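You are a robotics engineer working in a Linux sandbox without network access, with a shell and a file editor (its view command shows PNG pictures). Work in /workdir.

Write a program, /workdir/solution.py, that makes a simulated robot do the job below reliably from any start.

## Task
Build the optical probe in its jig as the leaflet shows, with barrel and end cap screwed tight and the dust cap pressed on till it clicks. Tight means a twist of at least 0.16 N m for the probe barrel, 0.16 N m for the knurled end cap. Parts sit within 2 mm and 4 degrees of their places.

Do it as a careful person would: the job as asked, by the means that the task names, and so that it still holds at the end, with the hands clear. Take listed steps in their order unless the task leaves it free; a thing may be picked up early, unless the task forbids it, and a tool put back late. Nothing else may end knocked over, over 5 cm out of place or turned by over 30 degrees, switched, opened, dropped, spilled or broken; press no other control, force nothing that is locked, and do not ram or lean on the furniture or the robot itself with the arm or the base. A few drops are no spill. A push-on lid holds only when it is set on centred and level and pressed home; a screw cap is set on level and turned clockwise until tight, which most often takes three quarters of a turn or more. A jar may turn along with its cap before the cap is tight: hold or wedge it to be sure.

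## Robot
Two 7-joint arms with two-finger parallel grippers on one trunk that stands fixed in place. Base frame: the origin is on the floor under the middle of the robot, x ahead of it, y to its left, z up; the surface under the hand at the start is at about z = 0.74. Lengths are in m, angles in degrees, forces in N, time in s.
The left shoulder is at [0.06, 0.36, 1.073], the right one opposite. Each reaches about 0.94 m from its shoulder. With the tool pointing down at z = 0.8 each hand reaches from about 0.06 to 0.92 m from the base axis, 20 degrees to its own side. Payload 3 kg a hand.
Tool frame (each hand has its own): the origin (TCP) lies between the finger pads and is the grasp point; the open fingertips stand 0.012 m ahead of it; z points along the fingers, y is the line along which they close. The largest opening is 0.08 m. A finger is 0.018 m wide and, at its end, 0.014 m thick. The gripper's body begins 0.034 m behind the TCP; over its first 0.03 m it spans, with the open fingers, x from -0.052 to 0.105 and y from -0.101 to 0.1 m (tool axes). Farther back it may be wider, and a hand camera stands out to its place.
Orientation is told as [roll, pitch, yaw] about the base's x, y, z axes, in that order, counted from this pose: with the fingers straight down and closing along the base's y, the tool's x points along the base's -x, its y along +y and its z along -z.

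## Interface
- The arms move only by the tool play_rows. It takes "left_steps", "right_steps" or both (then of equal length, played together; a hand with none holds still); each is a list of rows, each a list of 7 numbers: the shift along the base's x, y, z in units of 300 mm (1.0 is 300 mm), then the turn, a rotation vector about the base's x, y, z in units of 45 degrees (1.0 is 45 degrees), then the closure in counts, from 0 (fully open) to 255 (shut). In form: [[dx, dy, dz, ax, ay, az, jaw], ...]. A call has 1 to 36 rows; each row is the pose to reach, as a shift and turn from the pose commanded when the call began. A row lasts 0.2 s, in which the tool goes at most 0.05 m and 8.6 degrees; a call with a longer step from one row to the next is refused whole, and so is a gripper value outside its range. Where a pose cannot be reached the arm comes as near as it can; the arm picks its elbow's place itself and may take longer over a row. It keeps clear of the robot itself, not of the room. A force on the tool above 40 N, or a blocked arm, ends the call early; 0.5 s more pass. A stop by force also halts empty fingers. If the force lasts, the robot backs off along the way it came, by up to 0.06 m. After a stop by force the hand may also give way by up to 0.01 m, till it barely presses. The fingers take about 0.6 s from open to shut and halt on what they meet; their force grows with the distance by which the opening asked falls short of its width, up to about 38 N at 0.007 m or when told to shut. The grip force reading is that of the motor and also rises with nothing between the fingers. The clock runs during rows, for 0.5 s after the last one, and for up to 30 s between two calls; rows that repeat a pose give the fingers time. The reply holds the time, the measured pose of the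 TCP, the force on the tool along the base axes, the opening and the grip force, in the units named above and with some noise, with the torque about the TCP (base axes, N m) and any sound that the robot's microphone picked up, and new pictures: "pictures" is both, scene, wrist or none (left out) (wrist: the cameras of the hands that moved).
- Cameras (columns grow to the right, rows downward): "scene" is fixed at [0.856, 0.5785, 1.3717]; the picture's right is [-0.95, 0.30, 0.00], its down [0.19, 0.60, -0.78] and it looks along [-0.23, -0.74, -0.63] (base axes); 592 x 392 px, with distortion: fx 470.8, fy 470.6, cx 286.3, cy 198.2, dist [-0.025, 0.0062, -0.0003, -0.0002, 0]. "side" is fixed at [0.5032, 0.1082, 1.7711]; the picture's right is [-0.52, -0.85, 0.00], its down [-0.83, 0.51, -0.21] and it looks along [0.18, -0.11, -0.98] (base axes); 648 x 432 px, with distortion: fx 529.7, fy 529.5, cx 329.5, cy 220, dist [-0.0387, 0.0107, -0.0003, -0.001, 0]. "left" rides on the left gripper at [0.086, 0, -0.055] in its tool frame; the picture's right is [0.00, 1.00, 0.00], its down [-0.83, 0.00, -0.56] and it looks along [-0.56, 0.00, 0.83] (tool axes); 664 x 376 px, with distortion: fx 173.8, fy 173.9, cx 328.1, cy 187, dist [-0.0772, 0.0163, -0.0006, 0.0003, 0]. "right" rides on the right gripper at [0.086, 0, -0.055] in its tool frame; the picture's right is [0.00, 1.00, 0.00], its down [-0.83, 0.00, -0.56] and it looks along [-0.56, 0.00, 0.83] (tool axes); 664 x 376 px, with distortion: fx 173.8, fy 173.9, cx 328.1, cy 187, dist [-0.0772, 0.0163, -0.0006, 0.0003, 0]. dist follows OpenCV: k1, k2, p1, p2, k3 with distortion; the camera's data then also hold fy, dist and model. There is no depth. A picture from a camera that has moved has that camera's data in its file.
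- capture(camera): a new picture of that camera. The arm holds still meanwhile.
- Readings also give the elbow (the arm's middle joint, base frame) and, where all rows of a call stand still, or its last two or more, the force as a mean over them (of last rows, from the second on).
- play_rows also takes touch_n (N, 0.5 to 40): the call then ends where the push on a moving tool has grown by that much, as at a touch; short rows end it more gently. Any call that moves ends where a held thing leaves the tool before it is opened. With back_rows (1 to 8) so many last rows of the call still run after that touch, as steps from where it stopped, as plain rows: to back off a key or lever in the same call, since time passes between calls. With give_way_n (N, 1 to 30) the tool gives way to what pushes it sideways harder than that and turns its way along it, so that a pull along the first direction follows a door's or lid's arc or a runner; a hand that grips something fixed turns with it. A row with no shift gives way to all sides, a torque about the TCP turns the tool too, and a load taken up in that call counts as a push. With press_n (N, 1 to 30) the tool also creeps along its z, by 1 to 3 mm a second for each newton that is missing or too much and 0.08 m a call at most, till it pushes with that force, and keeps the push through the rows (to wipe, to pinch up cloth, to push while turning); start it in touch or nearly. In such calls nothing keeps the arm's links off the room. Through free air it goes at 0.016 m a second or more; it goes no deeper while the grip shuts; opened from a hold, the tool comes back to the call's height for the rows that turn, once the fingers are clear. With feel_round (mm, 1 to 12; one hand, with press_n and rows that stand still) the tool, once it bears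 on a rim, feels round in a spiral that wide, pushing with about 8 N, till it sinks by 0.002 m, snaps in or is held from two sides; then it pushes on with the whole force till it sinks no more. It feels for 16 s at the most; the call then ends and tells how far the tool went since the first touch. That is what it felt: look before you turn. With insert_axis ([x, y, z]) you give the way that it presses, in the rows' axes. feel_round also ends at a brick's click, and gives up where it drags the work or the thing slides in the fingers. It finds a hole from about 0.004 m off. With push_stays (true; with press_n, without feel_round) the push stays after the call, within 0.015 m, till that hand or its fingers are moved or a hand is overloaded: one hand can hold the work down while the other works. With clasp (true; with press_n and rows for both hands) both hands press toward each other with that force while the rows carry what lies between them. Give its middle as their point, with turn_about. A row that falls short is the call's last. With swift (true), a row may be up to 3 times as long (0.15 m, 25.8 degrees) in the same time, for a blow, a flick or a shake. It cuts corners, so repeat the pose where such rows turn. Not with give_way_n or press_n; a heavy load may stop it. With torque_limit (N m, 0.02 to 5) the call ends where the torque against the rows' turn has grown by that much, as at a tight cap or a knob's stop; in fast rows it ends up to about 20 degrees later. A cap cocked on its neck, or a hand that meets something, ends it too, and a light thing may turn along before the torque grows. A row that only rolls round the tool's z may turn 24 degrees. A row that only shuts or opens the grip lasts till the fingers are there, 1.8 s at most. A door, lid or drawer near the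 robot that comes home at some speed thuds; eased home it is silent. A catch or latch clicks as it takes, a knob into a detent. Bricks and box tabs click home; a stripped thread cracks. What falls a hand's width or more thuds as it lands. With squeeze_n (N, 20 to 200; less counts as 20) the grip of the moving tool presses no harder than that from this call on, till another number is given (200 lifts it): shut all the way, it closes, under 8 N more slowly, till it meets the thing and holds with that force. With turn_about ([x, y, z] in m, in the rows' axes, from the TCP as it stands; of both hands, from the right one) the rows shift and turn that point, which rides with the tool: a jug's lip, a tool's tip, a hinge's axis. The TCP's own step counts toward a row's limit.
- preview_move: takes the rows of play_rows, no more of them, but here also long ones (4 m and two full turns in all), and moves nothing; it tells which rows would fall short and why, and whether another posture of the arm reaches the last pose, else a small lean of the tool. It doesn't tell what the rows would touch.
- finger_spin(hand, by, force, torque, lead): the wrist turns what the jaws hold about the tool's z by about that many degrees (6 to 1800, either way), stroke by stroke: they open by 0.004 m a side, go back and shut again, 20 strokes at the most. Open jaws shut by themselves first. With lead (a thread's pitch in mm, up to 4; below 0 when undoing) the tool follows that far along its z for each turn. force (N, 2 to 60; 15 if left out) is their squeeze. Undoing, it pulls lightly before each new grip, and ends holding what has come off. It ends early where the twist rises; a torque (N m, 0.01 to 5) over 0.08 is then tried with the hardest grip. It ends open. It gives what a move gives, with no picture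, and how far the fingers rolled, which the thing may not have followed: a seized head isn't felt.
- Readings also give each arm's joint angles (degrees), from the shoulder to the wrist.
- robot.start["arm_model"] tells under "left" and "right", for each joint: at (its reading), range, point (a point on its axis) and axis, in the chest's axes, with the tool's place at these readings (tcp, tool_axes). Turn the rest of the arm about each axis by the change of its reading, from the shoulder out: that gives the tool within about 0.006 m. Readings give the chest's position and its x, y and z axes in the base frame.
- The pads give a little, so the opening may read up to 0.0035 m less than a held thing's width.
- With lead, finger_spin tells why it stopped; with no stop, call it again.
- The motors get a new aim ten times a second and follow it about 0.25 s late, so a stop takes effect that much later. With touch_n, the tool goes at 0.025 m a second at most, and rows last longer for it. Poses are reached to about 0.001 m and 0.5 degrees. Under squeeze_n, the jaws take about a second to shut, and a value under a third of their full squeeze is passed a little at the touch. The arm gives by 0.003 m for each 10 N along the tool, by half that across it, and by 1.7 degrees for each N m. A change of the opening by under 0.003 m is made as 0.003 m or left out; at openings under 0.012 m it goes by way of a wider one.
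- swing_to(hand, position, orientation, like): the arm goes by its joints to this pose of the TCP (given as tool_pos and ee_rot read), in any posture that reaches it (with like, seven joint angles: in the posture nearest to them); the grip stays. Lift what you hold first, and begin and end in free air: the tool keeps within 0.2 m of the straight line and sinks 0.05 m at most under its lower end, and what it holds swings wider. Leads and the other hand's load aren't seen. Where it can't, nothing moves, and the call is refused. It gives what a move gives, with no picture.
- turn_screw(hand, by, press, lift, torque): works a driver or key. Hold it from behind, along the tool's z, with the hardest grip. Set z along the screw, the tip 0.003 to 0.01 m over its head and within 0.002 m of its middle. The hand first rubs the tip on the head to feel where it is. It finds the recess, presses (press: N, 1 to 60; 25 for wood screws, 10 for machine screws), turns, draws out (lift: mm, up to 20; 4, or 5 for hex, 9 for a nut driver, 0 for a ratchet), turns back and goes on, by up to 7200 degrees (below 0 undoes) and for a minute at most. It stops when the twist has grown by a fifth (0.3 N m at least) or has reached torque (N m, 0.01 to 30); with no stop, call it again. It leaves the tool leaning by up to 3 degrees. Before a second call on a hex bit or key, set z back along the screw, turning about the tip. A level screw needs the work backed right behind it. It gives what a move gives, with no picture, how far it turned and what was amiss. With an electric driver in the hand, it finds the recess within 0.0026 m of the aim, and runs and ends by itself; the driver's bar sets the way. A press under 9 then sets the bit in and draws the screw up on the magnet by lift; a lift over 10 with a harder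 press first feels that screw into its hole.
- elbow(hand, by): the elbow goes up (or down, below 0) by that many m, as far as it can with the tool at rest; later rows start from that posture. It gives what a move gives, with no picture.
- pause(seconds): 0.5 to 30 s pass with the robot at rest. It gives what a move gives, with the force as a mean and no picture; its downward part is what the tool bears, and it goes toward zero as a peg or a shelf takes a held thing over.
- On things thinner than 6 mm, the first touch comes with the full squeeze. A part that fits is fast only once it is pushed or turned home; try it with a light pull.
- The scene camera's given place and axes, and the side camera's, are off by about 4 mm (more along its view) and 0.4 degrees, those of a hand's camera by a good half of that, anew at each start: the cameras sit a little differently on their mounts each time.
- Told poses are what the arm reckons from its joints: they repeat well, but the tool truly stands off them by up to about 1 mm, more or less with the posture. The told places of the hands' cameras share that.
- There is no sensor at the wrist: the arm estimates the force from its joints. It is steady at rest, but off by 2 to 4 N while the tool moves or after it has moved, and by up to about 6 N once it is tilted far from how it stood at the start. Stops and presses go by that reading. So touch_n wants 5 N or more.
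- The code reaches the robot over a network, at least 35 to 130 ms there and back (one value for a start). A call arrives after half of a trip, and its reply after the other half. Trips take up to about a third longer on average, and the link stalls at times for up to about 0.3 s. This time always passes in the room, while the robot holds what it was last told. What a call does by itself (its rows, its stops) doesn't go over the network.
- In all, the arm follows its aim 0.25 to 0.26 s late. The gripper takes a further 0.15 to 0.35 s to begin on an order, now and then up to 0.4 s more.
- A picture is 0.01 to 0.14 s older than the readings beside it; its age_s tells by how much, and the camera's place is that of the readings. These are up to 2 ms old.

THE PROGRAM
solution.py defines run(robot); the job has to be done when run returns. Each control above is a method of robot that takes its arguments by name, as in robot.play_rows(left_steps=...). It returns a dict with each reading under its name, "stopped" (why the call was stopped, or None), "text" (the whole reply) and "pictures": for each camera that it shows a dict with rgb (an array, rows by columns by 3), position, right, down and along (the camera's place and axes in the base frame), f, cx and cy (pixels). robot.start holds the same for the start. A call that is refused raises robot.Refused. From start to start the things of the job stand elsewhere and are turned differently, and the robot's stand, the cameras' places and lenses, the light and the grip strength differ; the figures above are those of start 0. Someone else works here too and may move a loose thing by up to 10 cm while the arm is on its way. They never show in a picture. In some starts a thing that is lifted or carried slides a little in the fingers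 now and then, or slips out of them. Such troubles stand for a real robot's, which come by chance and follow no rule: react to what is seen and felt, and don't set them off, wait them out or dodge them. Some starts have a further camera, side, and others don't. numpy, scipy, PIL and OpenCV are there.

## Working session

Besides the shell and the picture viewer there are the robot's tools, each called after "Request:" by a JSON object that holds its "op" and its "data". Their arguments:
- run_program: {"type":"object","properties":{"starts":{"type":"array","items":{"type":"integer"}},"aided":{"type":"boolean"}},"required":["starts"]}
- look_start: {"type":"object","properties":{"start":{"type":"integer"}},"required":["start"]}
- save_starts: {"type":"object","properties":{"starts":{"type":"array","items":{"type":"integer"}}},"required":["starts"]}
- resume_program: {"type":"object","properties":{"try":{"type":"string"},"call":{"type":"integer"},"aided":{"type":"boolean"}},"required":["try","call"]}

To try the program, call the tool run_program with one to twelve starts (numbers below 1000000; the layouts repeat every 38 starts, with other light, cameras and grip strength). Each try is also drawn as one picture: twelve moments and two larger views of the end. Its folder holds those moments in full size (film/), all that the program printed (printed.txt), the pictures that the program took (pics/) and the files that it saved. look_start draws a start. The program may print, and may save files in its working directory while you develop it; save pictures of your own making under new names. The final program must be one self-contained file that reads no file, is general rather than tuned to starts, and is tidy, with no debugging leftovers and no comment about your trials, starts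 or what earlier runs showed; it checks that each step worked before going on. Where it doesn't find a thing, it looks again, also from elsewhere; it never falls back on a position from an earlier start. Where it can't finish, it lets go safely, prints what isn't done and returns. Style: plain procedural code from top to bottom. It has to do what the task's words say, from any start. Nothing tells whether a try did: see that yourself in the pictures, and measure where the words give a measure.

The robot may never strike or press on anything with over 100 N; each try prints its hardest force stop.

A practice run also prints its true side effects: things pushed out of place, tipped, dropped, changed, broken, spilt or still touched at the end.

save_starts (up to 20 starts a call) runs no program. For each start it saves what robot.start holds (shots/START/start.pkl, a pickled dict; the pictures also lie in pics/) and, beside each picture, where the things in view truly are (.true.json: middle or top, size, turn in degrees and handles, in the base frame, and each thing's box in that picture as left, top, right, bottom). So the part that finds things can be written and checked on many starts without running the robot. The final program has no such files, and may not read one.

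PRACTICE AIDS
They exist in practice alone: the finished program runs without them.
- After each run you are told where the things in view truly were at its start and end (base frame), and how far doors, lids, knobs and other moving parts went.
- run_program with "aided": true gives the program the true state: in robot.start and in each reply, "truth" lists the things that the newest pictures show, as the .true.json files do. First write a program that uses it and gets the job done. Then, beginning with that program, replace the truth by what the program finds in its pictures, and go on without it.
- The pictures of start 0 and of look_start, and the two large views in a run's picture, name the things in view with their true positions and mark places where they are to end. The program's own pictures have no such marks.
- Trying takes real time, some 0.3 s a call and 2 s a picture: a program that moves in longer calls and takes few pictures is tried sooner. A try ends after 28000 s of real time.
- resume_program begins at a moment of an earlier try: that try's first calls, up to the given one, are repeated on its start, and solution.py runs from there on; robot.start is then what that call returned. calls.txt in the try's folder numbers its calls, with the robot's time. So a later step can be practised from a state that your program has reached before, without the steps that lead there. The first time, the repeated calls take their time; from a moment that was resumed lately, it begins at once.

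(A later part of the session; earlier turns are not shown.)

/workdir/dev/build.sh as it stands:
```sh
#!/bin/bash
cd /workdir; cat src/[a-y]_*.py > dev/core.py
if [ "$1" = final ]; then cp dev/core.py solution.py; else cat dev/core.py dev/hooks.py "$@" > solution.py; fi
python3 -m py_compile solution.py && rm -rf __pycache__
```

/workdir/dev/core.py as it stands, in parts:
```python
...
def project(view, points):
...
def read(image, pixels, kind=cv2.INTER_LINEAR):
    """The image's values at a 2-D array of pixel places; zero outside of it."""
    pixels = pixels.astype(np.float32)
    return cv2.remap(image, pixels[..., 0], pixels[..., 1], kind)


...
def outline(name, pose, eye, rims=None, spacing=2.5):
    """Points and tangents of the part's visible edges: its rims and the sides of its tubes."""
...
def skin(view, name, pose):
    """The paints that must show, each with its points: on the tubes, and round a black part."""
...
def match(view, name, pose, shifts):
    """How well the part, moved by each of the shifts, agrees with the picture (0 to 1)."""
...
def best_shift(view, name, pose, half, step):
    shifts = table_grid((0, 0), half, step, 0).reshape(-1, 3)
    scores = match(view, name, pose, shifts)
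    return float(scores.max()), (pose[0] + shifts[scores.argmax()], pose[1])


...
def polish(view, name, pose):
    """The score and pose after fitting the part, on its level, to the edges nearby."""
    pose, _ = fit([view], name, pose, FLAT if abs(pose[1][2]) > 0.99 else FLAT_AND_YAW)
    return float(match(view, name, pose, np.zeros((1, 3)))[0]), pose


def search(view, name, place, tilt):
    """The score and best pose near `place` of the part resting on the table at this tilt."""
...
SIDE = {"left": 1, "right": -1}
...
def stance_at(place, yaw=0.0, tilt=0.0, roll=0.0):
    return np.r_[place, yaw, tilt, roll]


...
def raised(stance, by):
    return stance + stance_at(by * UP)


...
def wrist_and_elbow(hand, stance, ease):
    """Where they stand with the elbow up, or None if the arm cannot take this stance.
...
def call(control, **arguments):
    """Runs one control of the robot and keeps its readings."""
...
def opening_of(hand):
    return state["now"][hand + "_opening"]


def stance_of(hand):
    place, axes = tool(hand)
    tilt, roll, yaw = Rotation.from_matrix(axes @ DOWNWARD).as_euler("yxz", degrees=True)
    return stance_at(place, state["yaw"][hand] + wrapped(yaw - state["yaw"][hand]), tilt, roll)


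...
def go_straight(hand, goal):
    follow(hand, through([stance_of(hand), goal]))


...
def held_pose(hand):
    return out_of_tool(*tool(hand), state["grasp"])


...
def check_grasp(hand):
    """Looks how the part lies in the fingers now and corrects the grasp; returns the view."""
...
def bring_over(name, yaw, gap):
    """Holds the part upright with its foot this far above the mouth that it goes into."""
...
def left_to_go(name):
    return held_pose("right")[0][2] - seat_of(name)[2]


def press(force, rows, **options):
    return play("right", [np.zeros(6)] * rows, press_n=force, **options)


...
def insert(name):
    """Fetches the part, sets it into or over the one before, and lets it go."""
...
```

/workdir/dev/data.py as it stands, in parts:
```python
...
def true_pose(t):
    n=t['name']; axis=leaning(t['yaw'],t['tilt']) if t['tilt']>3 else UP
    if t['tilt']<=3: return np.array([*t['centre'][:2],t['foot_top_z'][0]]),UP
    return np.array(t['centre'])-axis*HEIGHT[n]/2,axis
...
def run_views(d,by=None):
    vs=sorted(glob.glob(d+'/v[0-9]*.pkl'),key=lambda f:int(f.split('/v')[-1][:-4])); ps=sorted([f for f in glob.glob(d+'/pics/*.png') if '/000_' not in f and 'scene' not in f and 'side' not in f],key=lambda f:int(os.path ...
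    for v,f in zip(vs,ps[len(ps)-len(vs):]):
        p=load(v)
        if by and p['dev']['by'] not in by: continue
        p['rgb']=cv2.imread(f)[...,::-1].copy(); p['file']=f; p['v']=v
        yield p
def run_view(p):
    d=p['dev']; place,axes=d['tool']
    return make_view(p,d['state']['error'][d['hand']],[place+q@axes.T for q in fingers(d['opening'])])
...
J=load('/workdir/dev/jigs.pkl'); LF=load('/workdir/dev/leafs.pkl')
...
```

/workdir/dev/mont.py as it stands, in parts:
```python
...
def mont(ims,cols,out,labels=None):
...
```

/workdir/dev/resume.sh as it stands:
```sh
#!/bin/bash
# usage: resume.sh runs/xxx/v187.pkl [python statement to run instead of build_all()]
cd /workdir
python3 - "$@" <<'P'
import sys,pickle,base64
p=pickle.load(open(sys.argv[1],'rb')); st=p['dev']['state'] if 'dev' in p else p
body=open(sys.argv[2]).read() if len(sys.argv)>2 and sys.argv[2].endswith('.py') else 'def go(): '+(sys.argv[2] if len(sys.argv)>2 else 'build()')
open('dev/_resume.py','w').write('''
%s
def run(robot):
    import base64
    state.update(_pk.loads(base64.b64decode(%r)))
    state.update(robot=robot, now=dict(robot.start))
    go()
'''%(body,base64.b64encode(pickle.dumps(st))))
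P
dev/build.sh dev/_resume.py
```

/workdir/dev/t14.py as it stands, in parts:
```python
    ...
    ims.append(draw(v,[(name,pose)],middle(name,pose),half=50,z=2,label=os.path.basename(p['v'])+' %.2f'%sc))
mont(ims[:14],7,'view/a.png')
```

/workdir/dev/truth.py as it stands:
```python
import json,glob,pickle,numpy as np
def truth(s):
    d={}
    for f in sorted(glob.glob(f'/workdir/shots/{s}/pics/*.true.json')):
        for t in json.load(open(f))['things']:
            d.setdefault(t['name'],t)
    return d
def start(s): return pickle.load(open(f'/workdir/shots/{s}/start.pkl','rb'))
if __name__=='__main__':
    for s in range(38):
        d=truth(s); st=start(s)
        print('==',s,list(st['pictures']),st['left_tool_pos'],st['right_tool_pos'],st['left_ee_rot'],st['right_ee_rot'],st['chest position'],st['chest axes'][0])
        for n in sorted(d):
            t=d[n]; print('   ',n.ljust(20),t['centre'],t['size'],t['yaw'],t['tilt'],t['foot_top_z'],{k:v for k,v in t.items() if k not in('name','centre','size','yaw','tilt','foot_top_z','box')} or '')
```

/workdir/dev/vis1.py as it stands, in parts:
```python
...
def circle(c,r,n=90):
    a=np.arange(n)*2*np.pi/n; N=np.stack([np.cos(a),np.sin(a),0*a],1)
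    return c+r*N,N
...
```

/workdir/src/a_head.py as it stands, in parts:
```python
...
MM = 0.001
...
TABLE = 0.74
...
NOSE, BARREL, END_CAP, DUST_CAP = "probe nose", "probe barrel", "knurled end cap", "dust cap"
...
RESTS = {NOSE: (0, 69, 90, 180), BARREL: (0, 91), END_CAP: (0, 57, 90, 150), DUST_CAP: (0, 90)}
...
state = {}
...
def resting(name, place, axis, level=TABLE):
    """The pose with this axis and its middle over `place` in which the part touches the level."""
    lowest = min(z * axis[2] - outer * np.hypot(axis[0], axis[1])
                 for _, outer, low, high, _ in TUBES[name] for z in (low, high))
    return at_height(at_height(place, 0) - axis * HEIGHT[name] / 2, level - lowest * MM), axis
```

```bash
cd /workdir && cat > dev/t18.py <<'E'
from data import *
import sys
d=sys.argv[1]; want=[int(x) for x in sys.argv[2].split(',')]
ims=[]
for p in run_views(d):
    n=int(os.path.basename(p['v'])[1:-4])
    if n not in want: continue
    v=run_view(p); st=p['dev']['state']; state.update(st)
    im=v['rgb'].astype(np.uint8)[...,::-1].copy()
    for name,pose in st['loose'].items():
        for q in project(v,outline(name,pose,v['place'],spacing=6)[0]): cv2.circle(im,(int(q[0]),int(q[1])),0,(0,255,255),-1)
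    cv2.putText(im,'%d %s'%(n,p['dev']['by']),(5,15),0,0.5,(0,0,255),1)
    ims.append(im)
mont(ims,2,'view/a.png')
E
cd dev && python3 t18.py ../runs/020_start29 31,33,224,226 2>&1 | tail -3; ls ../runs/020_start29/v*.pkl | sed 's/.*\/v//;s/.pkl//' | tr '\n' ' '; cat mont.py
```

```text
003 005 008 010 012 014 017 020 023 026 029 031 033 036 038 040 042 045 047 050 052 054 056 058 060 062 064 066 069 074 080 083 090 096 102 222 224 226 228 230 232 234 237 239 242 244 246 248 251 253 256 258 260 262 265 267 270 272 274 276 278 280 283 285 288 290 292 294 297 299 302 304 306 308 310 312 315 317 320 322 324 326 329 331 334 336 338 340 343 345 348 350 352 354 356 358 360 362 364 366 368 370 372 374 376 378 380 383 385 import sys,cv2,numpy as np
def mont(ims,cols,out,labels=None):
    h=max(i.shape[0] for i in ims); w=max(i.shape[1] for i in ims)
    rows=(len(ims)+cols-1)//cols
    W=np.zeros((rows*h,cols*w,3),np.uint8)
    for k,i in enumerate(ims):
        i=i.copy()
        if labels: cv2.putText(i,str(labels[k]),(3,14),0,0.45,(0,255,255),1,cv2.LINE_AA)
        W[k//cols*h:k//cols*h+i.shape[0],k%cols*w:k%cols*w+i.shape[1]]=i
    cv2.imwrite(out,W)
def crop(f,box=None,z=1,gamma=1):
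    i=cv2.imread(f) if isinstance(f,str) else f
    if box: i=i[box[1]:box[3],box[0]:box[2]]
    if gamma!=1: i=(255*(i/255.)**gamma).astype(np.uint8)
    return cv2.resize(i,None,fx=z,fy=z,interpolation=cv2.INTER_CUBIC)
```

```bash
cd /workdir && python3 dev/t18.py runs/020_start29 31,33,224,226 2>&1 | tail -3
```

```text
(no output)
```

View /workdir/view/a.png

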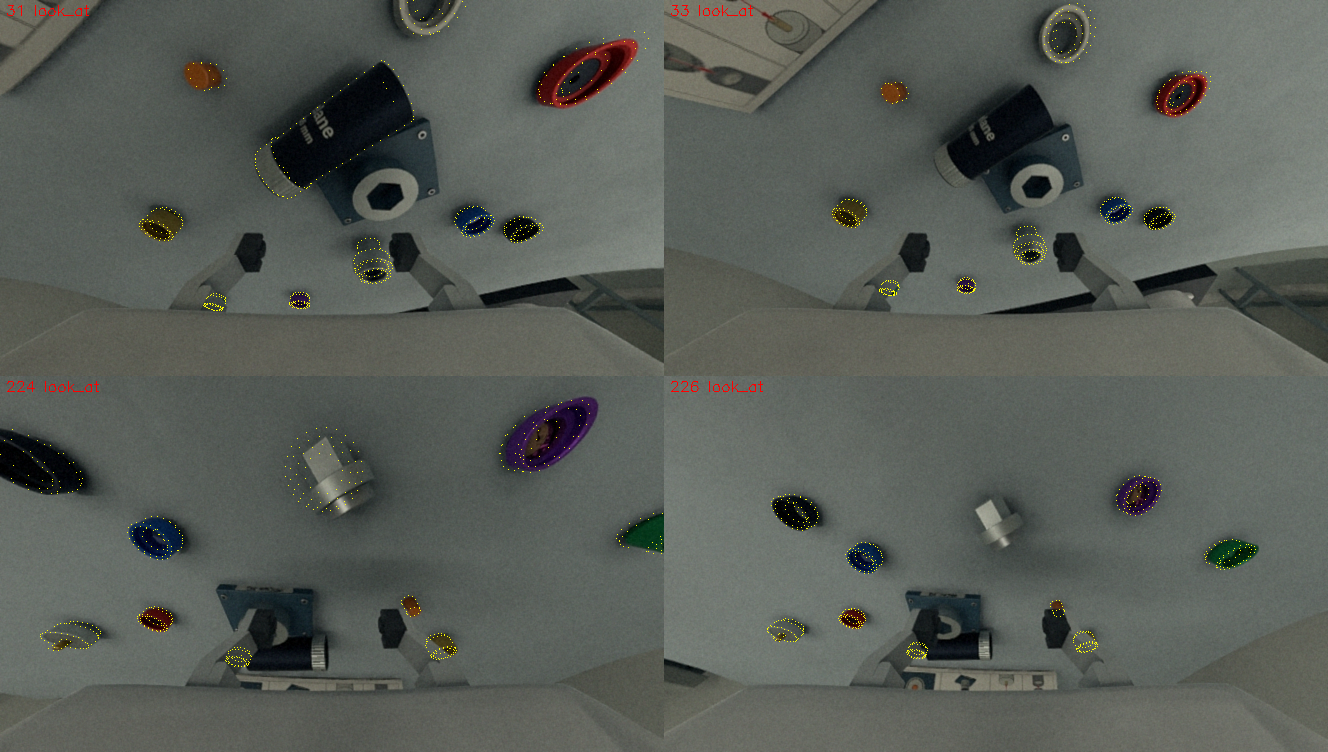

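```bash
cd /workdir && awk '$2>=195 && $2<=226' runs/020_start29/log.txt | cut -c1-200; sed -n 214,224p runs/020_start29/calls.txt | cut -c1-250; cat > dev/t19.py <<'E'
from data import *
import sys
d=sys.argv[1]
for p in run_views(d):
    n=int(os.path.basename(p['v'])[1:-4])
    if n not in (31,33,224,226): continue
    v=run_view(p); st=p['dev']['state']; state.update(st)
    T={t['name']:t for t in p['dev']['truth']}
    name=BARREL if n<100 else NOSE
    print(n,T[name])
    pose=true_pose(T[name])
    if name==NOSE: pose=resting(name,T[name]['centre'],pose[1])
    sc,seen=polish(v,name,best_shift(v,name,pose,0.008,0.001)[1])
    pa=[(pn,round(float(read(v['paint'][pn],project(v,f)[None]).mean()),2)) for pn,f in skin(v,name,seen)]
    print(round(sc,2),match({**v,'paint':None},name,seen,np.zeros((1,3))),((seen[0]-pose[0])*1000).round(1),pa)
    if name==NOSE:
        for t in RESTS[NOSE]:
            s,q=search(v,name,np.array(T[name]['centre']),t); print(t,round(s,2),q)
E
python3 dev/t19.py runs/020_start29
```

```text
  366.4 197      press 10 12
  369.3 198        -> None togo 22.1 [0.6607 -0.151 0.8131 -14.6 -0.4 0.1] F[2.9, 0.8, 8.3] o=0.0477
  376.6 203      press 10 12
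  379.6 204        -> None togo 21.4 [0.6623 -0.1483 0.8124 39.6 -0.5 0] F[0.2, 1.0, 8.0] o=0.0477
  386.8 209      press 10 12
  389.7 210        -> None togo 23.0 [0.6599 -0.1505 0.814 -17.4 -0.2 0.3] F[3.4, 0.9, 8.4] o=0.0474
  396.9 215      press 10 12
  399.8 216        -> None togo 21.3 [0.6619 -0.1483 0.8123 42.6 -0.6 0] F[0.8, 1.2, 8.3] o=0.0474
  399.8 216      TROUBLE the probe nose did not go in
  399.8 216  make_safe
  399.8 216    put_down right [0.4809 -0.0815 0.779 33.69 -0.1 0]
  406.6 220  review_stack probe nose
  409.1 222    -> False 
  409.1 222  insert probe nose
  409.1 222    fetch probe nose
  409.1 222      locate probe nose
  412.2 224        hunt probe nose
214 395.7 s play_rows
215 396.9 s play_rows
216 399.8 s play_rows
217 402.6 s play_rows
218 404.1 s play_rows
219 405.4 s play_rows
220 406.6 s play_rows
221 409.1 s play_rows
222 409.4 s capture
223 412.2 s play_rows
224 412.3 s capture
31 {'name': 'probe barrel', 'centre': [0.731, -0.125, 0.765], 'size': [0.052, 0.052, 0.119], 'yaw': -87.0, 'tilt': 91, 'foot_top_z': [0.739, 0.792]}
0.24 [0.374] [-4.6  1.6  0. ] [('black', 0.93), ('ribs', 0.5), ('not black', 1.0), ('not black', 1.0), ('not black', 0.92), ('not black', 1.0)]
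33 {'name': 'probe barrel', 'centre': [0.731, -0.125, 0.765], 'size': [0.052, 0.052, 0.119], 'yaw': -87.0, 'tilt': 91, 'foot_top_z': [0.739, 0.792]}
0.3 [0.404] [-3.6  3.4  0. ] [('black', 0.9), ('ribs', 0.55), ('not black', 1.0), ('not black', 1.0), ('not black', 1.0), ('not black', 1.0)]
224 {'name': 'probe nose', 'centre': [0.485, -0.075, 0.763], 'size': [0.05, 0.05, 0.049], 'yaw': -42.0, 'tilt': 69, 'foot_top_z': [0.722, 0.804]}
0.18 [0.179] [-1.8 -1.1  0. ] [('grey', 1.0), ('grey', 1.0), ('grey', 1.0)]
0 0 None
69 0.4 (array([ 0.462, -0.082,  0.756]), array([0.768, 0.531, 0.358]))
90 0.28 (array([ 0.477, -0.113,  0.765]), array([0.793, 0.609, 0.   ]))
180 0.26 (array([ 0.469, -0.073,  0.789]), array([ 0.,  0., -1.]))
226 {'name': 'probe nose', 'centre': [0.485, -0.075, 0.763], 'size': [0.05, 0.05, 0.049], 'yaw': -42.0, 'tilt': 69, 'foot_top_z': [0.722, 0.804]}
0.24 [0.243] [-7.6  8.   0. ] [('grey', 0.97), ('grey', 1.0), ('grey', 1.0)]
0 0 None
69 0.36 (array([ 0.465, -0.085,  0.756]), array([0.767, 0.532, 0.358]))
90 0.31 (array([ 0.472, -0.047,  0.765]), array([ 0.465, -0.885,  0.   ]))
180 0.26 (array([ 0.469, -0.071,  0.789]), array([ 0.,  0., -1.]))
```

```bash
cd /workdir && ls runs/020_start29/ | grep -v '^v' | tr '\n' ' '; ls runs/020_start29/film; cat > dev/go.py <<'E'
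def go():
    for h in SIDE:
        print(h, state['now'][h+'_joint angles'], state['now'][h+'_elbow'], stance_of(h), wrist_and_elbow(h, stance_of(h), 0))
    call('capture', camera='scene')
E
dev/resume.sh runs/020_start29/v345.pkl dev/go.py
```

```text
calls.txt film film.png log.txt pics printed.txt s062.pkl s078.pkl s216.pkl s222.pkl s346.pkl s366.pkl s368.pkl s386.pkl s387.pkl s388.pkl solution.py 00_0s.png
01_59s.png
02_99s.png
03_133s.png
04_173s.png
05_213s.png
06_283s.png
07_352s.png
08_437s.png
09_612s.png
10_829s.png
11_990s.png
```

Request:
{"op": "resume_program", "data": {"try": "020_start29", "call": 346}}

```text
start 29: the program ran to its end; ended at 883 s after 1 calls; force stops 0; side effects: none; picture: runs/021_start29/film.png
truly, at the start (base frame, m): probe nose middle [0.55, -0.102, 0.764], turned -44.0 degrees; blue lens cell middle [0.547, -0.248, 0.751], turned 61.0 degrees; spacer tube middle [0.722, 0.125, 0.753], turned 112.0 degrees; red aperture stop middle [0.687, -0.323, 0.749], turned 22.0 degrees; green lens cell middle [0.509, 0.259, 0.75], turned -123.0 degrees; black baffle ring middle [0.489, -0.316, 0.749], turned -106.0 degrees; purple filter cell middle [0.445, 0.079, 0.749], turned -9.0 degrees; pressure ring middle [0.785, -0.221, 0.749], turned 57.0 degrees; probe barrel middle [0.731, -0.125, 0.765], turned -87.0 degrees; knurled end cap middle [0.739, -0.483, 0.757], turned -114.0 degrees; dust cap middle [0.816, -0.057, 0.75], turned -4.0 degrees; probe leaflet middle [0.973, -0.1, 0.873], turned -90.0 degrees
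truly, at the end (base frame, m): probe nose middle [0.485, -0.075, 0.763], turned -42.0 degrees; blue lens cell middle [0.547, -0.248, 0.751], turned 61.0 degrees; spacer tube middle [0.722, 0.125, 0.753], turned 112.0 degrees; red aperture stop middle [0.687, -0.323, 0.749], turned 22.0 degrees; green lens cell middle [0.509, 0.259, 0.75], turned -123.0 degrees; black baffle ring middle [0.489, -0.316, 0.749], turned -106.0 degrees; purple filter cell middle [0.445, 0.079, 0.749], turned -9.0 degrees; pressure ring middle [0.785, -0.221, 0.749], turned 57.0 degrees; probe barrel middle [0.73, -0.125, 0.765], turned -135.0 degrees; knurled end cap middle [0.739, -0.483, 0.757], turned -114.0 degrees; dust cap middle [0.632, 0.04, 0.75], turned -6.0 degrees
left [45.9, -39.7, -60.9, 149.8, -40.4, 59.3, 15.3] [-0.007, 0.533, 1.3418] [ 0.4418  0.4666  0.9937  0.0998 -0.1    -0.1   ] (array([0.3567, 0.4431, 1.2006]), array([0.0298, 0.3515, 1.3985]))
right [-83.3, -31.9, 55.0, 148.5, 31.7, 55.6, -52.0] [0.112, -0.226, 1.3659] [ 0.4201 -0.5496  1.0001 -0.      0.      0.    ] (array([ 0.3422, -0.5086,  1.2071]), array([ 0.0388, -0.3489,  1.3991]))
```

View /workdir/runs/021_start29/film.png

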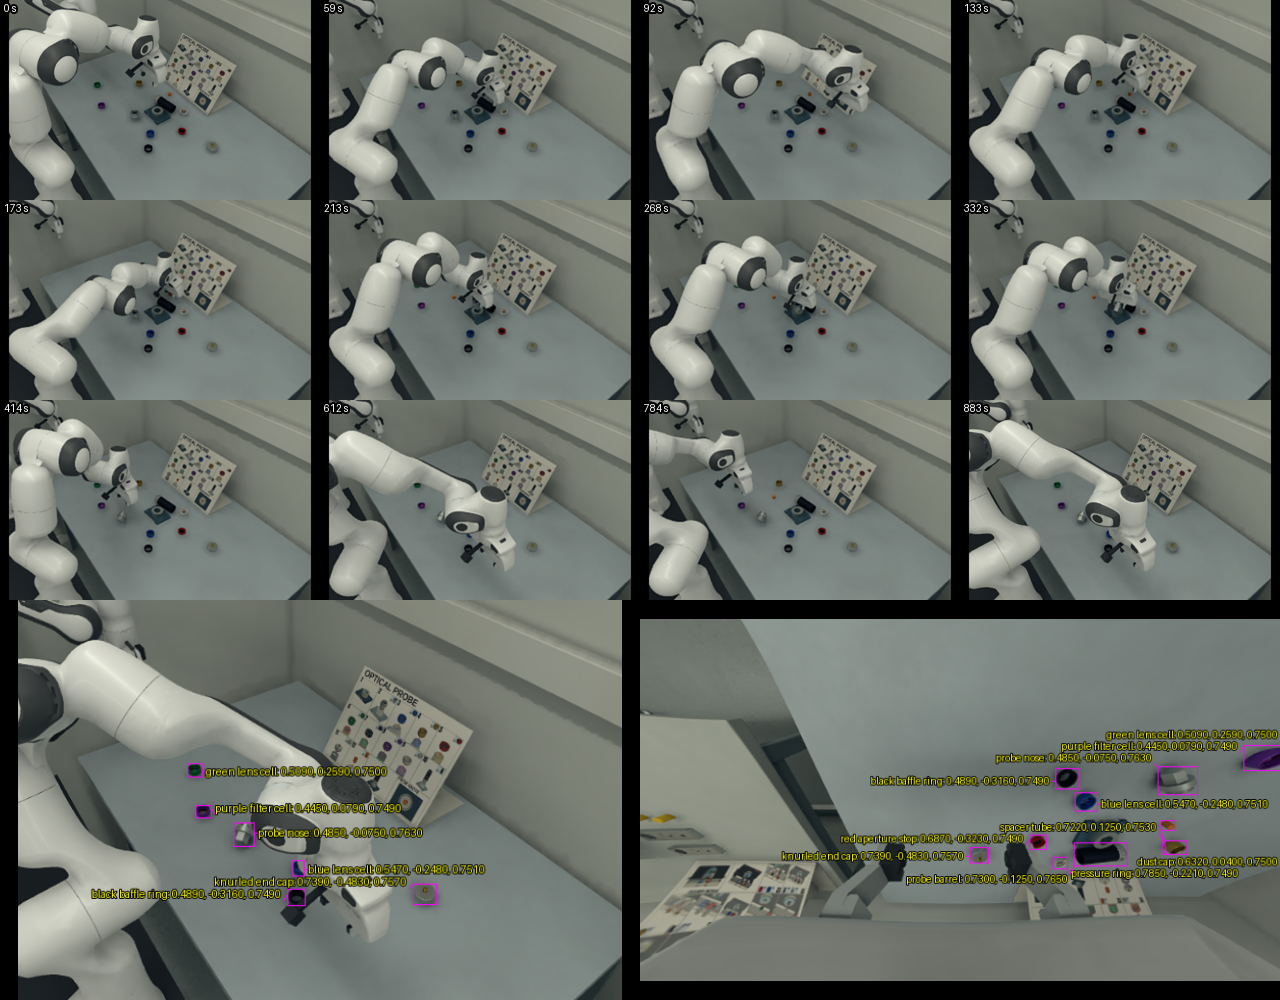

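```bash
cd /workdir && python3 - <<'E'
import sys; sys.path.insert(0,'dev')
from truth import start
import numpy as np
st=start(29)
for h in ('left','right'):
    m=st['arm_model'][h]
    print(h,[(j['at'],j['range']) for j in (m['joints'] if 'joints' in m else m)] if not isinstance(m,list) else m)
    print(st[h+'_joint angles'], st[h+'_elbow'], st[h+'_tool_pos'])
print({k:(v['position']) for k,v in st['pictures'].items()})
E
```

```text
Traceback (most recent call last):
  File "<stdin>", line 7, in <module>
TypeError: string indices must be integers, not 'str'
```

```bash
cd /workdir && cat > dev/t20.py <<'E'
from data import *
import sys
ims=[]
for s in map(int,sys.argv[1].split(',')):
    st=start(s); p=st['pictures'][sys.argv[2]]
    v={'place':np.array(p['position']),'axes':np.column_stack([p['right'],p['down'],p['along']]),'dist':p.get('dist',np.zeros(5)),'centre':np.array([p['cx'],p['cy']]),'focal':np.array([p['f'],p.get('fy',p['f'])])}
    im=(255*(p['rgb']/255.)**0.8).astype(np.uint8)[...,::-1].copy()
    for y,c in [(0.5,(0,255,0)),(0.6,(0,255,255)),(0.7,(0,0,255)),(-0.6,(0,255,255)),(-0.7,(0,0,255)),(-0.8,(255,0,255))]:
        pts=np.array([[x,y,TABLE] for x in np.arange(0.3,1.11,0.02)]); ok=((pts-v['place'])@v['axes'])[:,2]>0.05
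        for q in project(v,pts)[ok]: cv2.circle(im,(int(q[0]),int(q[1])),1,c,-1)
    im=cv2.resize(im,(int(sys.argv[3]),int(int(sys.argv[3])*im.shape[0]/im.shape[1])),interpolation=cv2.INTER_AREA)
    cv2.putText(im,str(s),(5,15),0,0.5,(0,0,255),1); ims.append(im)
mont(ims,int(sys.argv[4]),'view/a.png')
E
python3 dev/t20.py $(seq -s, 0 19) scene 380 4; python3 - <<'E'
import sys; sys.path.insert(0,'/workdir/dev')
from truth import start
import numpy as np
L=np.array([[*start(s)['left_tool_pos'],*start(s)['right_tool_pos'],*start(s)['left_elbow'],*start(s)['right_elbow'],*start(s)['chest position']] for s in range(38)])
np.set_printoptions(suppress=True,precision=3,linewidth=170)
print(L.min(0));print(L.max(0))
m=start(29)['arm_model']['left']; print(type(m), m.keys() if isinstance(m,dict) else '', str(m)[:900])
E
```

```text
[ 0.462  0.017  0.991  0.345 -0.668  0.989  0.018  0.29   1.362  0.035 -0.358  1.345 -0.    -0.     1.073]
[ 0.66   0.335  1.098  0.657 -0.139  1.095  0.207  0.359  1.399  0.232 -0.306  1.399  0.     0.     1.073]
<class 'dict'> dict_keys(['at', 'range', 'point', 'axis', 'slides', 'tcp', 'tool_axes']) {'at': [8.24, -8.5, 5.92, 136.56, 1.12, 51.92, 13.4], 'range': [[-164.0, 164.0], [-99.0, 99.0], [-164.0, 164.0], [6.0, 174.0], [-164.0, 164.0], [-33.0, 179.0], [-209.0, 119.0]], 'point': [[0.06, 0.36, 0.0], [0.06, 0.36, 0.0], [0.0138, 0.3667, 0.3125], [0.0929, 0.3466, 0.3247], [0.436, 0.2632, 0.1527], [0.436, 0.2632, 0.1527], [0.5215, 0.2428, 0.0456]], 'axis': [[0.0, 0.0, -1.0], [0.1433, 0.9897, 0.0], [0.1463, -0.0212, -0.989], [0.2435, 0.9698, 0.0152], [-0.7655, 0.1825, 0.617], [0.2317, 0.9728, -0.0002], [0.0003, 0.0001, 1.0]], 'slides': [False, False, False, False, False, False, False], 'tcp': [0.5215, 0.2428, -0.0544], 'tool_axes': [[-1.0, 0.0, 0.0003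], [0.0, 1.0, -0.0001], [-0.0003, -0.0001, -1.0]]}
```

View /workdir/view/a.png

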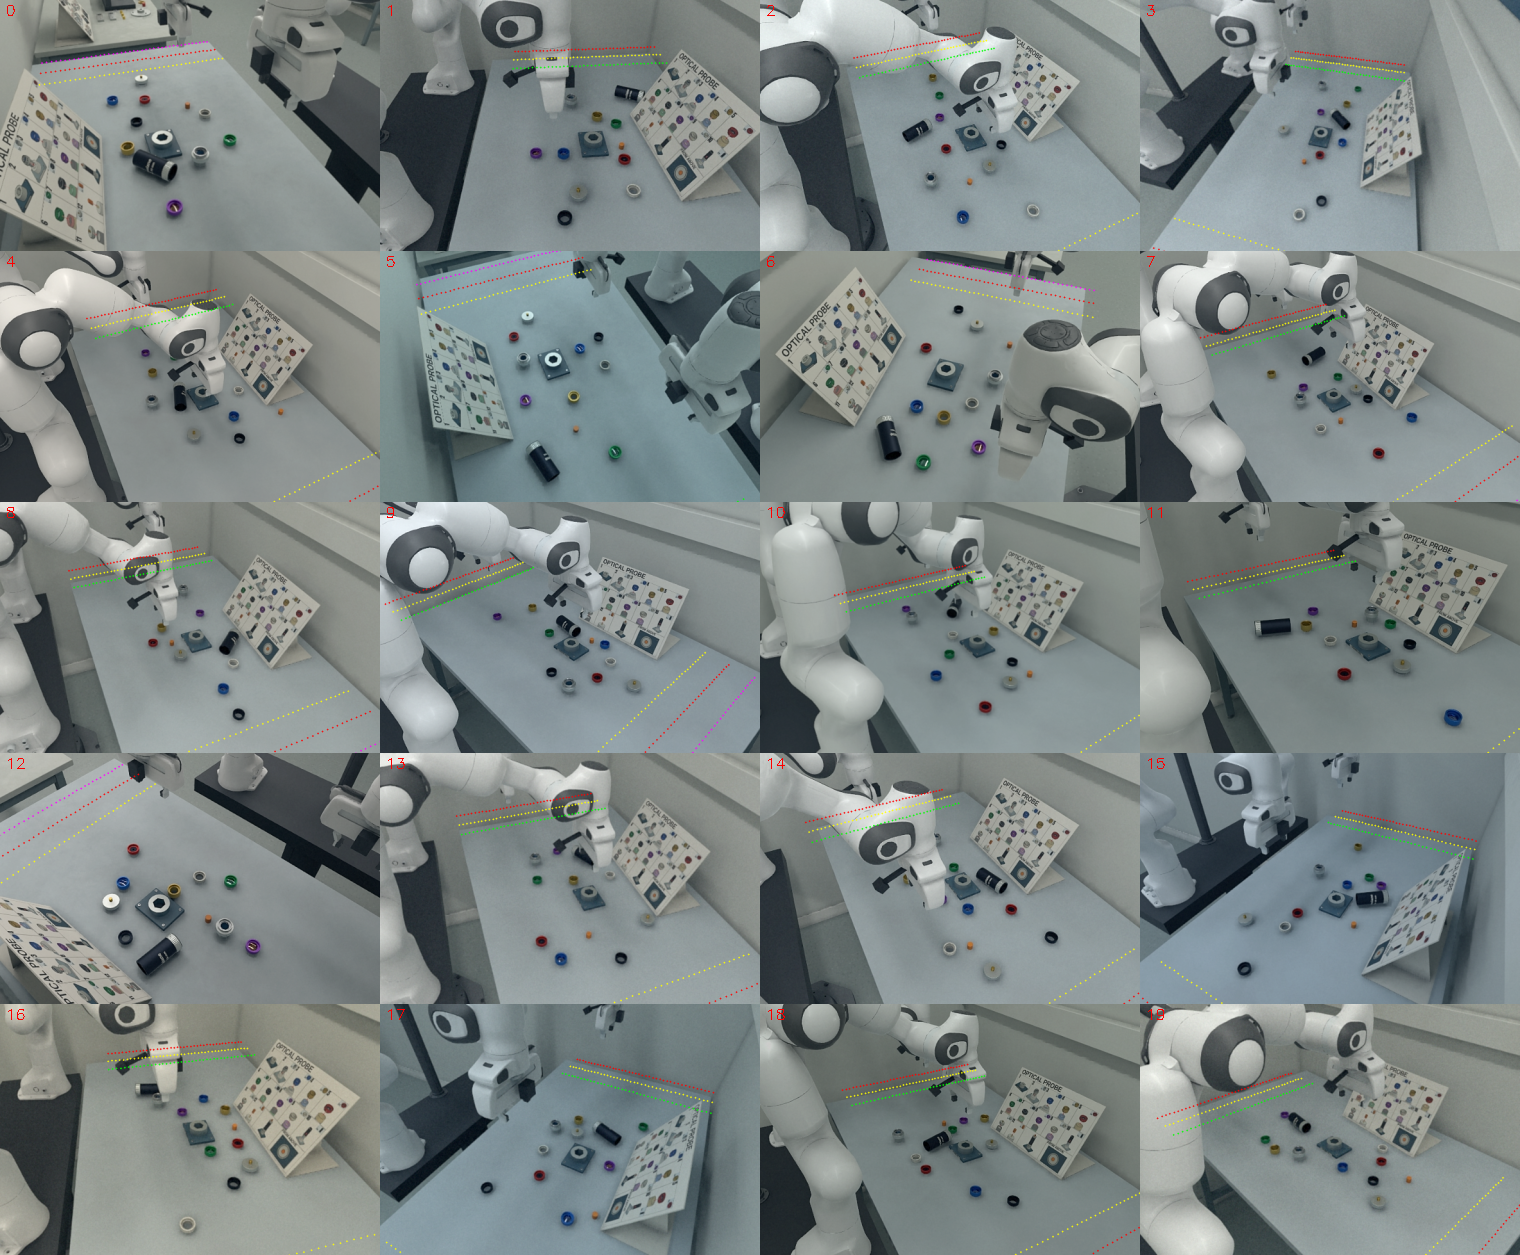

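```bash
cd /workdir && cat > dev/t21.py <<'E'
from data import *
print([(s,tuple(np.round(LF[s],2)),tuple(np.round(J[s][:2],2))) for s in (0,1,3,4,6,8,11,13,14,16,29)])
print(np.array([LF[s] for s in range(38)]).min(0),np.array([LF[s] for s in range(38)]).max(0), sorted(set(round(float(LF[s][1]),2) for s in range(38))))
ims=[]
for s,cam,z in [(1,'scene',0),(8,'scene',0),(13,'scene',0),(29,'scene',0),(4,'scene',0),(16,'scene',0),(1,'scene',TABLE),(8,'scene',TABLE),(13,'scene',TABLE),(29,'scene',TABLE),(4,'scene',TABLE),(16,'scene',TABLE)]:
    st=start(s); p=st['pictures'][cam]
    v={'place':np.array(p['position']),'axes':np.column_stack([p['right'],p['down'],p['along']]),'dist':p.get('dist',np.zeros(5)),'centre':np.array([p['cx'],p['cy']]),'focal':np.array([p['f'],p.get('fy',p['f'])])}
    x,y=np.meshgrid(np.arange(1.2,0,-0.004),np.arange(0.9,0.3,-0.0025),indexing='ij')
    im=read(p['rgb'],project(v,np.stack([x,y,0*x+z],-1)))[...,::-1].copy()
    im=cv2.normalize(im,None,0,255,cv2.NORM_MINMAX)
    for yy in (0.5,0.6,0.7,0.8): 
        c=int((0.9-yy)/0.0025); im[::4,c]=(0,255,255); cv2.putText(im,'%.1f'%yy,(c-10,290),0,0.35,(0,255,0),1)
    cv2.putText(im,'%d z%.1f'%(s,z),(5,15),0,0.5,(0,0,255),1); ims.append(im)
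mont(ims,6,'view/a.png')
E
python3 dev/t21.py
```

```text
[(0, (np.float64(0.9), np.float64(0.01), np.float64(-4.5)), (np.float64(0.71), np.float64(-0.11))), (1, (np.float64(0.8), np.float64(-0.16), np.float64(6.0)), (np.float64(0.61), np.float64(-0.1))), (3, (np.float64(0.91), np.float64(-0.11), np.float64(2.0)), (np.float64(0.71), np.float64(-0.1))), (4, (np.float64(0.83), np.float64(-0.04), np.float64(-1.0)), (np.float64(0.6), np.float64(-0.11))), (6, (np.float64(0.96), np.float64(-0.03), np.float64(1.0)), (np.float64(0.76), np.float64(-0.1))), (8, (np.float64(0.9), np.float64(-0.21), np.float64(-0.5)), (np.float64(0.71), np.float64(-0.15))), (11, (np.float64(0.86), np.float64(-0.12), np.float64(1.0)), (np.float64(0.66), np.float64(-0.15))), (13, (np.float64(0.92), np.float64(-0.12), np.float64(-3.0)), (np.float64(0.71), np.float64(-0.15))), (14, (np.float64(0.97), np.float64(-0.05), np.float64(-8.5)), (np.float64(0.76), np.float64(-0.11))), (16, (np.float64(0.81), np.float64(-0.16), np.float64(0.5)), (np.float64(0.61), np.float64(-0.1))), (29, (np.float64(0.88), np.float64(-0.1), np.float64(0.0)), (np.float64(0.66), np.float64(-0.15)))]
[ 0.786 -0.298 -8.5  ] [0.974 0.014 7.   ] [-0.3, -0.28, -0.26, -0.21, -0.19, -0.17, -0.16, -0.15, -0.14, -0.13, -0.12, -0.11, -0.1, -0.09, -0.08, -0.07, -0.05, -0.04, -0.03, -0.02, -0.0, 0.01]
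```

View /workdir/view/a.png

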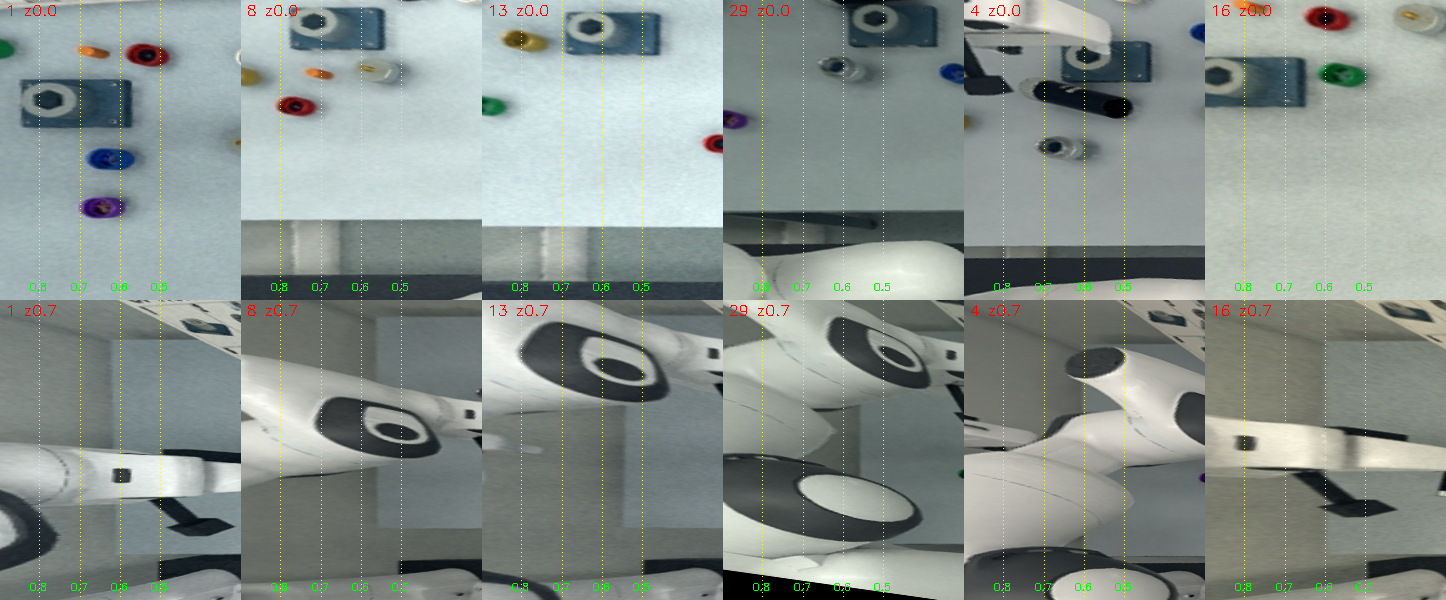

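```bash
cd /workdir && cat > dev/go.py <<'E'
def rep(h,tag=''):
    m=wrist_and_elbow(h, stance_of(h), 0)
    print(tag, h, '%.1f'%state['now']['t'], state['now'][h+'_joint angles'], state['now'][h+'_elbow'], stance_of(h)[:4].round(2), None if m is None else m[1].round(3))
def go():
    for h in SIDE:
        rep(h)
        r=call('elbow', hand=h, by=0.1); print(r['text'][:300].replace('\n',' | ')); rep(h,'up')
    P=stance_at([0.36,0.38,1.22])
    for k in range(3):
        go_straight('left',P); rep('left','park')
        go_straight('left',stance_at([0.47,0.22,0.97])); rep('left')
        go_straight('left',stance_at([0.72,0.22,0.97])); rep('left')
    go_straight('left',P); rep('left','park')
    for s in ([0.5,0.26,0.86,60],[0.45,0.3,0.9,0],[0.45,0.25,0.97,90],[0.42,0.25,1.02,90]):
        try: go_straight('right',stance_at(s[:3],s[3]))
        except Trouble as t: print(t)
        rep('right'); print(np.linalg.norm(wrist_and_elbow('right', stance_of('right'), 0)[0]-P[:3]) if wrist_and_elbow('right', stance_of('right'), 0) else None)
E
dev/resume.sh runs/020_start29/v345.pkl dev/go.py
```

```text
(no output)
```

Request:
{"op": "resume_program", "data": {"try": "020_start29", "call": 346}}

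```text
start 29: the program ran to its end; ended at 927 s after 17 calls; force stops 0; side effects: none; picture: runs/022_start29/film.png
truly, at the start (base frame, m): probe nose middle [0.55, -0.102, 0.764], turned -44.0 degrees; blue lens cell middle [0.547, -0.248, 0.751], turned 61.0 degrees; spacer tube middle [0.722, 0.125, 0.753], turned 112.0 degrees; red aperture stop middle [0.687, -0.323, 0.749], turned 22.0 degrees; green lens cell middle [0.509, 0.259, 0.75], turned -123.0 degrees; black baffle ring middle [0.489, -0.316, 0.749], turned -106.0 degrees; purple filter cell middle [0.445, 0.079, 0.749], turned -9.0 degrees; pressure ring middle [0.785, -0.221, 0.749], turned 57.0 degrees; probe barrel middle [0.731, -0.125, 0.765], turned -87.0 degrees; knurled end cap middle [0.739, -0.483, 0.757], turned -114.0 degrees; dust cap middle [0.816, -0.057, 0.75], turned -4.0 degrees; probe leaflet middle [0.973, -0.1, 0.873], turned -90.0 degrees
truly, at the end (base frame, m): probe nose middle [0.485, -0.075, 0.763], turned -42.0 degrees; blue lens cell middle [0.547, -0.248, 0.751], turned 61.0 degrees; spacer tube middle [0.722, 0.125, 0.753], turned 112.0 degrees; red aperture stop middle [0.687, -0.323, 0.749], turned 22.0 degrees; green lens cell middle [0.509, 0.259, 0.75], turned -123.0 degrees; black baffle ring middle [0.489, -0.316, 0.749], turned -106.0 degrees; purple filter cell middle [0.445, 0.079, 0.749], turned -9.0 degrees; pressure ring middle [0.785, -0.221, 0.749], turned 57.0 degrees; probe barrel middle [0.73, -0.125, 0.765], turned -135.0 degrees; knurled end cap middle [0.739, -0.483, 0.757], turned -114.0 degrees; dust cap middle [0.632, 0.04, 0.75], turned -6.0 degrees
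9, 0.3811, 1.3969] [ 0.44  0.47  0.99 -0.  ] [0.03  0.352 1.399]
 right 884.8 [-83.3, -31.9, 55.0, 148.5, 31.7, 55.6, -52.1] [0.112, -0.226, 1.3659] [ 0.42 -0.55  1.   -0.  ] [ 0.039 -0.349  1.399]
t: 886.2 | left_tool_pos: [0.4424, 0.4658, 0.9944] | left_ee_rot: [-0.1, -0.1, 0.0] | left_contact_force: [1.6, -1.5, -0.5] | left_moment: [0.21, 0.12, -0.02] | left_opening: 0.0801 | left_gripper_force: 0.1 | left_joint angles: [-0.8, -20.8, -15.1, 152.3, -6.9, 48.0, -10.3] | left_elbow: [0.0219, 0.3811, 1.3969] | r
up right 886.2 [-60.4, -22.2, 32.8, 149.8, 15.4, 50.2, -39.6] [0.072, -0.2902, 1.3921] [ 0.42 -0.55  1.   -0.  ] [ 0.039 -0.349  1.399]
park left 888.5 [1.4, -46.8, -3.4, 137.6, -2.4, 89.0, -0.9] [-0.1141, 0.369, 1.3491] [ 0.36  0.38  1.22 -0.  ] [-0.113  0.348  1.35 ]
 left 891.1 [7.5, -11.2, 11.5, 147.4, 3.4, 43.7, 16.4] [0.0758, 0.341, 1.3991] [0.47 0.22 0.97 0.1 ] [0.08  0.353 1.399]
 left 893.5 [5.3, 27.7, 7.8, 95.3, -4.1, 57.3, 14.5] [0.2769, 0.329, 1.3149] [0.72 0.22 0.97 0.1 ] [0.274 0.315 1.316]
park left 896.9 [-2.0, -46.4, -1.1, 137.2, -1.1, 89.1, -2.8] [-0.112, 0.3558, 1.351] [ 0.36  0.38  1.22 -0.1 ] [-0.112  0.349  1.351]
 left 899.4 [3.7, -11.4, 15.4, 147.5, 4.2, 43.4, 15.8] [0.0739, 0.337, 1.3978] [0.47 0.22 0.97 0.  ] [0.08  0.353 1.399]
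 left 901.8 [2.2, 27.9, 11.4, 95.3, -6.1, 57.3, 15.6] [0.279, 0.3348, 1.3139] [0.72 0.22 0.97 0.  ] [0.274 0.315 1.316]
park left 905.1 [-5.2, -46.5, 0.9, 137.3, 0.7, 89.2, -4.6] [-0.1122, 0.3432, 1.3498] [0.36 0.38 1.22 0.  ] [-0.112  0.348  1.351]
 left 907.7 [0.1, -11.4, 19.0, 147.3, 5.4, 43.7, 14.9] [0.0738, 0.3331, 1.3982] [0.47 0.22 0.97 0.  ] [0.081 0.353 1.399]
 left 910.1 [-0.4, 28.2, 14.5, 95.1, -8.0, 57.7, 16.7] [0.2799, 0.341, 1.314] [0.72 0.22 0.97 0.  ] [0.274 0.315 1.316]
park left 913.4 [-9.7, -46.6, 3.9, 137.4, 2.8, 89.2, -7.1] [-0.11, 0.325, 1.3501] [0.36 0.38 1.22 0.  ] [-0.113  0.349  1.35 ]
 right 919.8 [27.7, 62.7, 44.5, 66.7, -42.8, 66.3, 12.6] [0.306, -0.1661, 1.1661] [ 0.5   0.26  0.86 59.7 ] [ 0.235 -0.114  1.199]
0.26171351363757506
 right 922.3 [37.1, 58.2, 38.1, 63.5, -34.2, 68.7, 73.3] [0.2711, -0.137, 1.1842] [0.45 0.3  0.9  0.1 ] [ 0.212 -0.103  1.206]
0.196720023035226
 right 925.7 [20.0, 51.6, 56.0, 77.7, -42.9, 72.7, -12.1] [0.296, -0.2011, 1.2331] [ 0.45  0.25  0.97 90.1 ] [ 0.197 -0.145  1.278]
0.21363195537625226
 right 927.0 [19.3, 46.4, 58.6, 79.7, -39.7, 75.5, -10.6] [0.281, -0.208, 1.2601] [ 0.42  0.25  1.02 90.  ] [ 0.179 -0.158  1.301]
0.20659969750371093
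```

```bash
cd /workdir && cat > dev/go.py <<'E'
def out(*a): print(*a, file=open('out.txt','a'))
def tg(): return '%.1f %s F%s' % (1000*left_to_go(NOSE), ((held_pose('right')[0]-state['jig'])[:2]*1000).round(1), state['now']['right_contact_force'])
def over(yaw, d):
    j=state['jig'].copy(); state['jig']=j+np.r_[d,0]*MM
    go_straight('right', raised(stance_of('right'), max(0,0.026-left_to_go(NOSE))))
    bring_over(NOSE,yaw,0.001); state['jig']=j
def go():
    check_grasp('right')
    for label,fn in [('give3',lambda: press(10,12,give_way_n=3)),('give1',lambda: press(10,12,give_way_n=1)),('feel2',lambda: press(12,3,feel_round=2)),('p20',lambda: press(20,8))]:
        over(12.5,(0,0)); press(10,12); out(label,'before',tg()); s=fn(); out('    after',tg(),(s or '')[:160], stance_of('right')[3:].round(1), opening_of('right'))
    for d in [(1,0),(-1,0),(0,1),(0,-1),(2,0),(1,1),(1,-1)]:
        over(12.5,d); press(10,12); out(d,tg(), opening_of('right'))
E
dev/resume.sh runs/020_start29/v102.pkl dev/go.py
```

```text
(no output)
```

Request:
{"op": "resume_program", "data": {"try": "020_start29", "call": 101}}

```text
start 29: the program crashed; ended at 270 s after 26 calls; force stops 0; side effects: op nose is still touched; picture: runs/023_start29/film.png
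truly, at the start (base frame, m): probe nose middle [0.55, -0.102, 0.764], turned -44.0 degrees; blue lens cell middle [0.547, -0.248, 0.751], turned 61.0 degrees; spacer tube middle [0.722, 0.125, 0.753], turned 112.0 degrees; red aperture stop middle [0.687, -0.323, 0.749], turned 22.0 degrees; green lens cell middle [0.509, 0.259, 0.75], turned -123.0 degrees; black baffle ring middle [0.489, -0.316, 0.749], turned -106.0 degrees; purple filter cell middle [0.445, 0.079, 0.749], turned -9.0 degrees; pressure ring middle [0.785, -0.221, 0.749], turned 57.0 degrees; probe barrel middle [0.731, -0.125, 0.765], turned -87.0 degrees; knurled end cap middle [0.739, -0.483, 0.757], turned -114.0 degrees; dust cap middle [0.816, -0.057, 0.75], turned -4.0 degrees; probe leaflet middle [0.973, -0.1, 0.873], turned -90.0 degrees
truly, at the end (base frame, m): probe nose middle [0.66, -0.15, 0.793], turned -31.0 degrees; blue lens cell middle [0.547, -0.248, 0.751], turned 61.0 degrees; spacer tube middle [0.722, 0.125, 0.753], turned 112.0 degrees; red aperture stop middle [0.687, -0.323, 0.749], turned 22.0 degrees; green lens cell middle [0.509, 0.259, 0.75], turned -123.0 degrees; black baffle ring middle [0.489, -0.316, 0.749], turned -106.0 degrees; purple filter cell middle [0.445, 0.079, 0.749], turned -9.0 degrees; pressure ring middle [0.785, -0.221, 0.749], turned 57.0 degrees; probe barrel middle [0.73, -0.125, 0.765], turned -135.0 degrees; knurled end cap middle [0.739, -0.483, 0.757], turned -114.0 degrees; dust cap middle [0.632, 0.04, 0.75], turned -6.0 degrees; probe leaflet middle [0.973, -0.1, 0.873], turned -90.0 degrees
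Traceback (most recent call last):
  File "solution.py", line 1350, in run
    go()
    ~~^^
  File "solution.py", line 1344, in go
    over(12.5,d); press(10,12); out(d,tg(), opening_of('right'))
    ~~~~^^^^^^^^
  File "solution.py", line 1337, in over
    go_straight('right', raised(stance_of('right'), max(0,0.026-left_to_go(NOSE))))
    ~~~~~~~~~~~^^^^^^^^^^^^^^^^^^^^^^^^^^^^^^^^^^^^^^^^^^^^^^^^^^^^^^^^^^^^^^^^^^^^
  File "solution.py", line 706, in go_straight
    follow(hand, through([stance_of(hand), goal]))
    ~~~~~~^^^^^^^^^^^^^^^^^^^^^^^^^^^^^^^^^^^^^^^^
  File "solution.py", line 702, in follow
    raise Trouble(f"the {hand} hand did not get there ({stopped or 'out of reach'})")
<run_path>.Trouble: the right hand did not get there (out of reach)
```

```bash
cd /workdir && cat runs/$(ls runs | tail -1)/out.txt
```

```text
give3 before 2.9 [-0.4 -0.2] F[-4.2, -1.9, 0.1]
    after -0.3 [-0.3 -0. ] F[-2.4, -0.8, 7.5]  [12.5 -0.1  0.2] 0.0486
give1 before 20.2 [-0.2 -0.2] F[-5.4, -2.5, 6.9]
    after -0.2 [-0.2 -0.3] F[-0.2, -0.5, 8.2]  [13.  -0.8  0.2] 0.0486
feel2 before -0.3 [ 0.  -0.3] F[-3.9, -1.4, 5.9]
    after -0.3 [-1.  -0.3] F[3.8, -0.1, 7.9]  [13.5 -0.3  0.1] 0.0486
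p20 before 19.5 [-1.4 -0.6] F[-6.3, -3.8, 8.9]
    after -0.2 [-0.3 -0.3] F[-10.2, -4.4, 19.0]  [12.7 -0.1 -0.1] 0.0486
```

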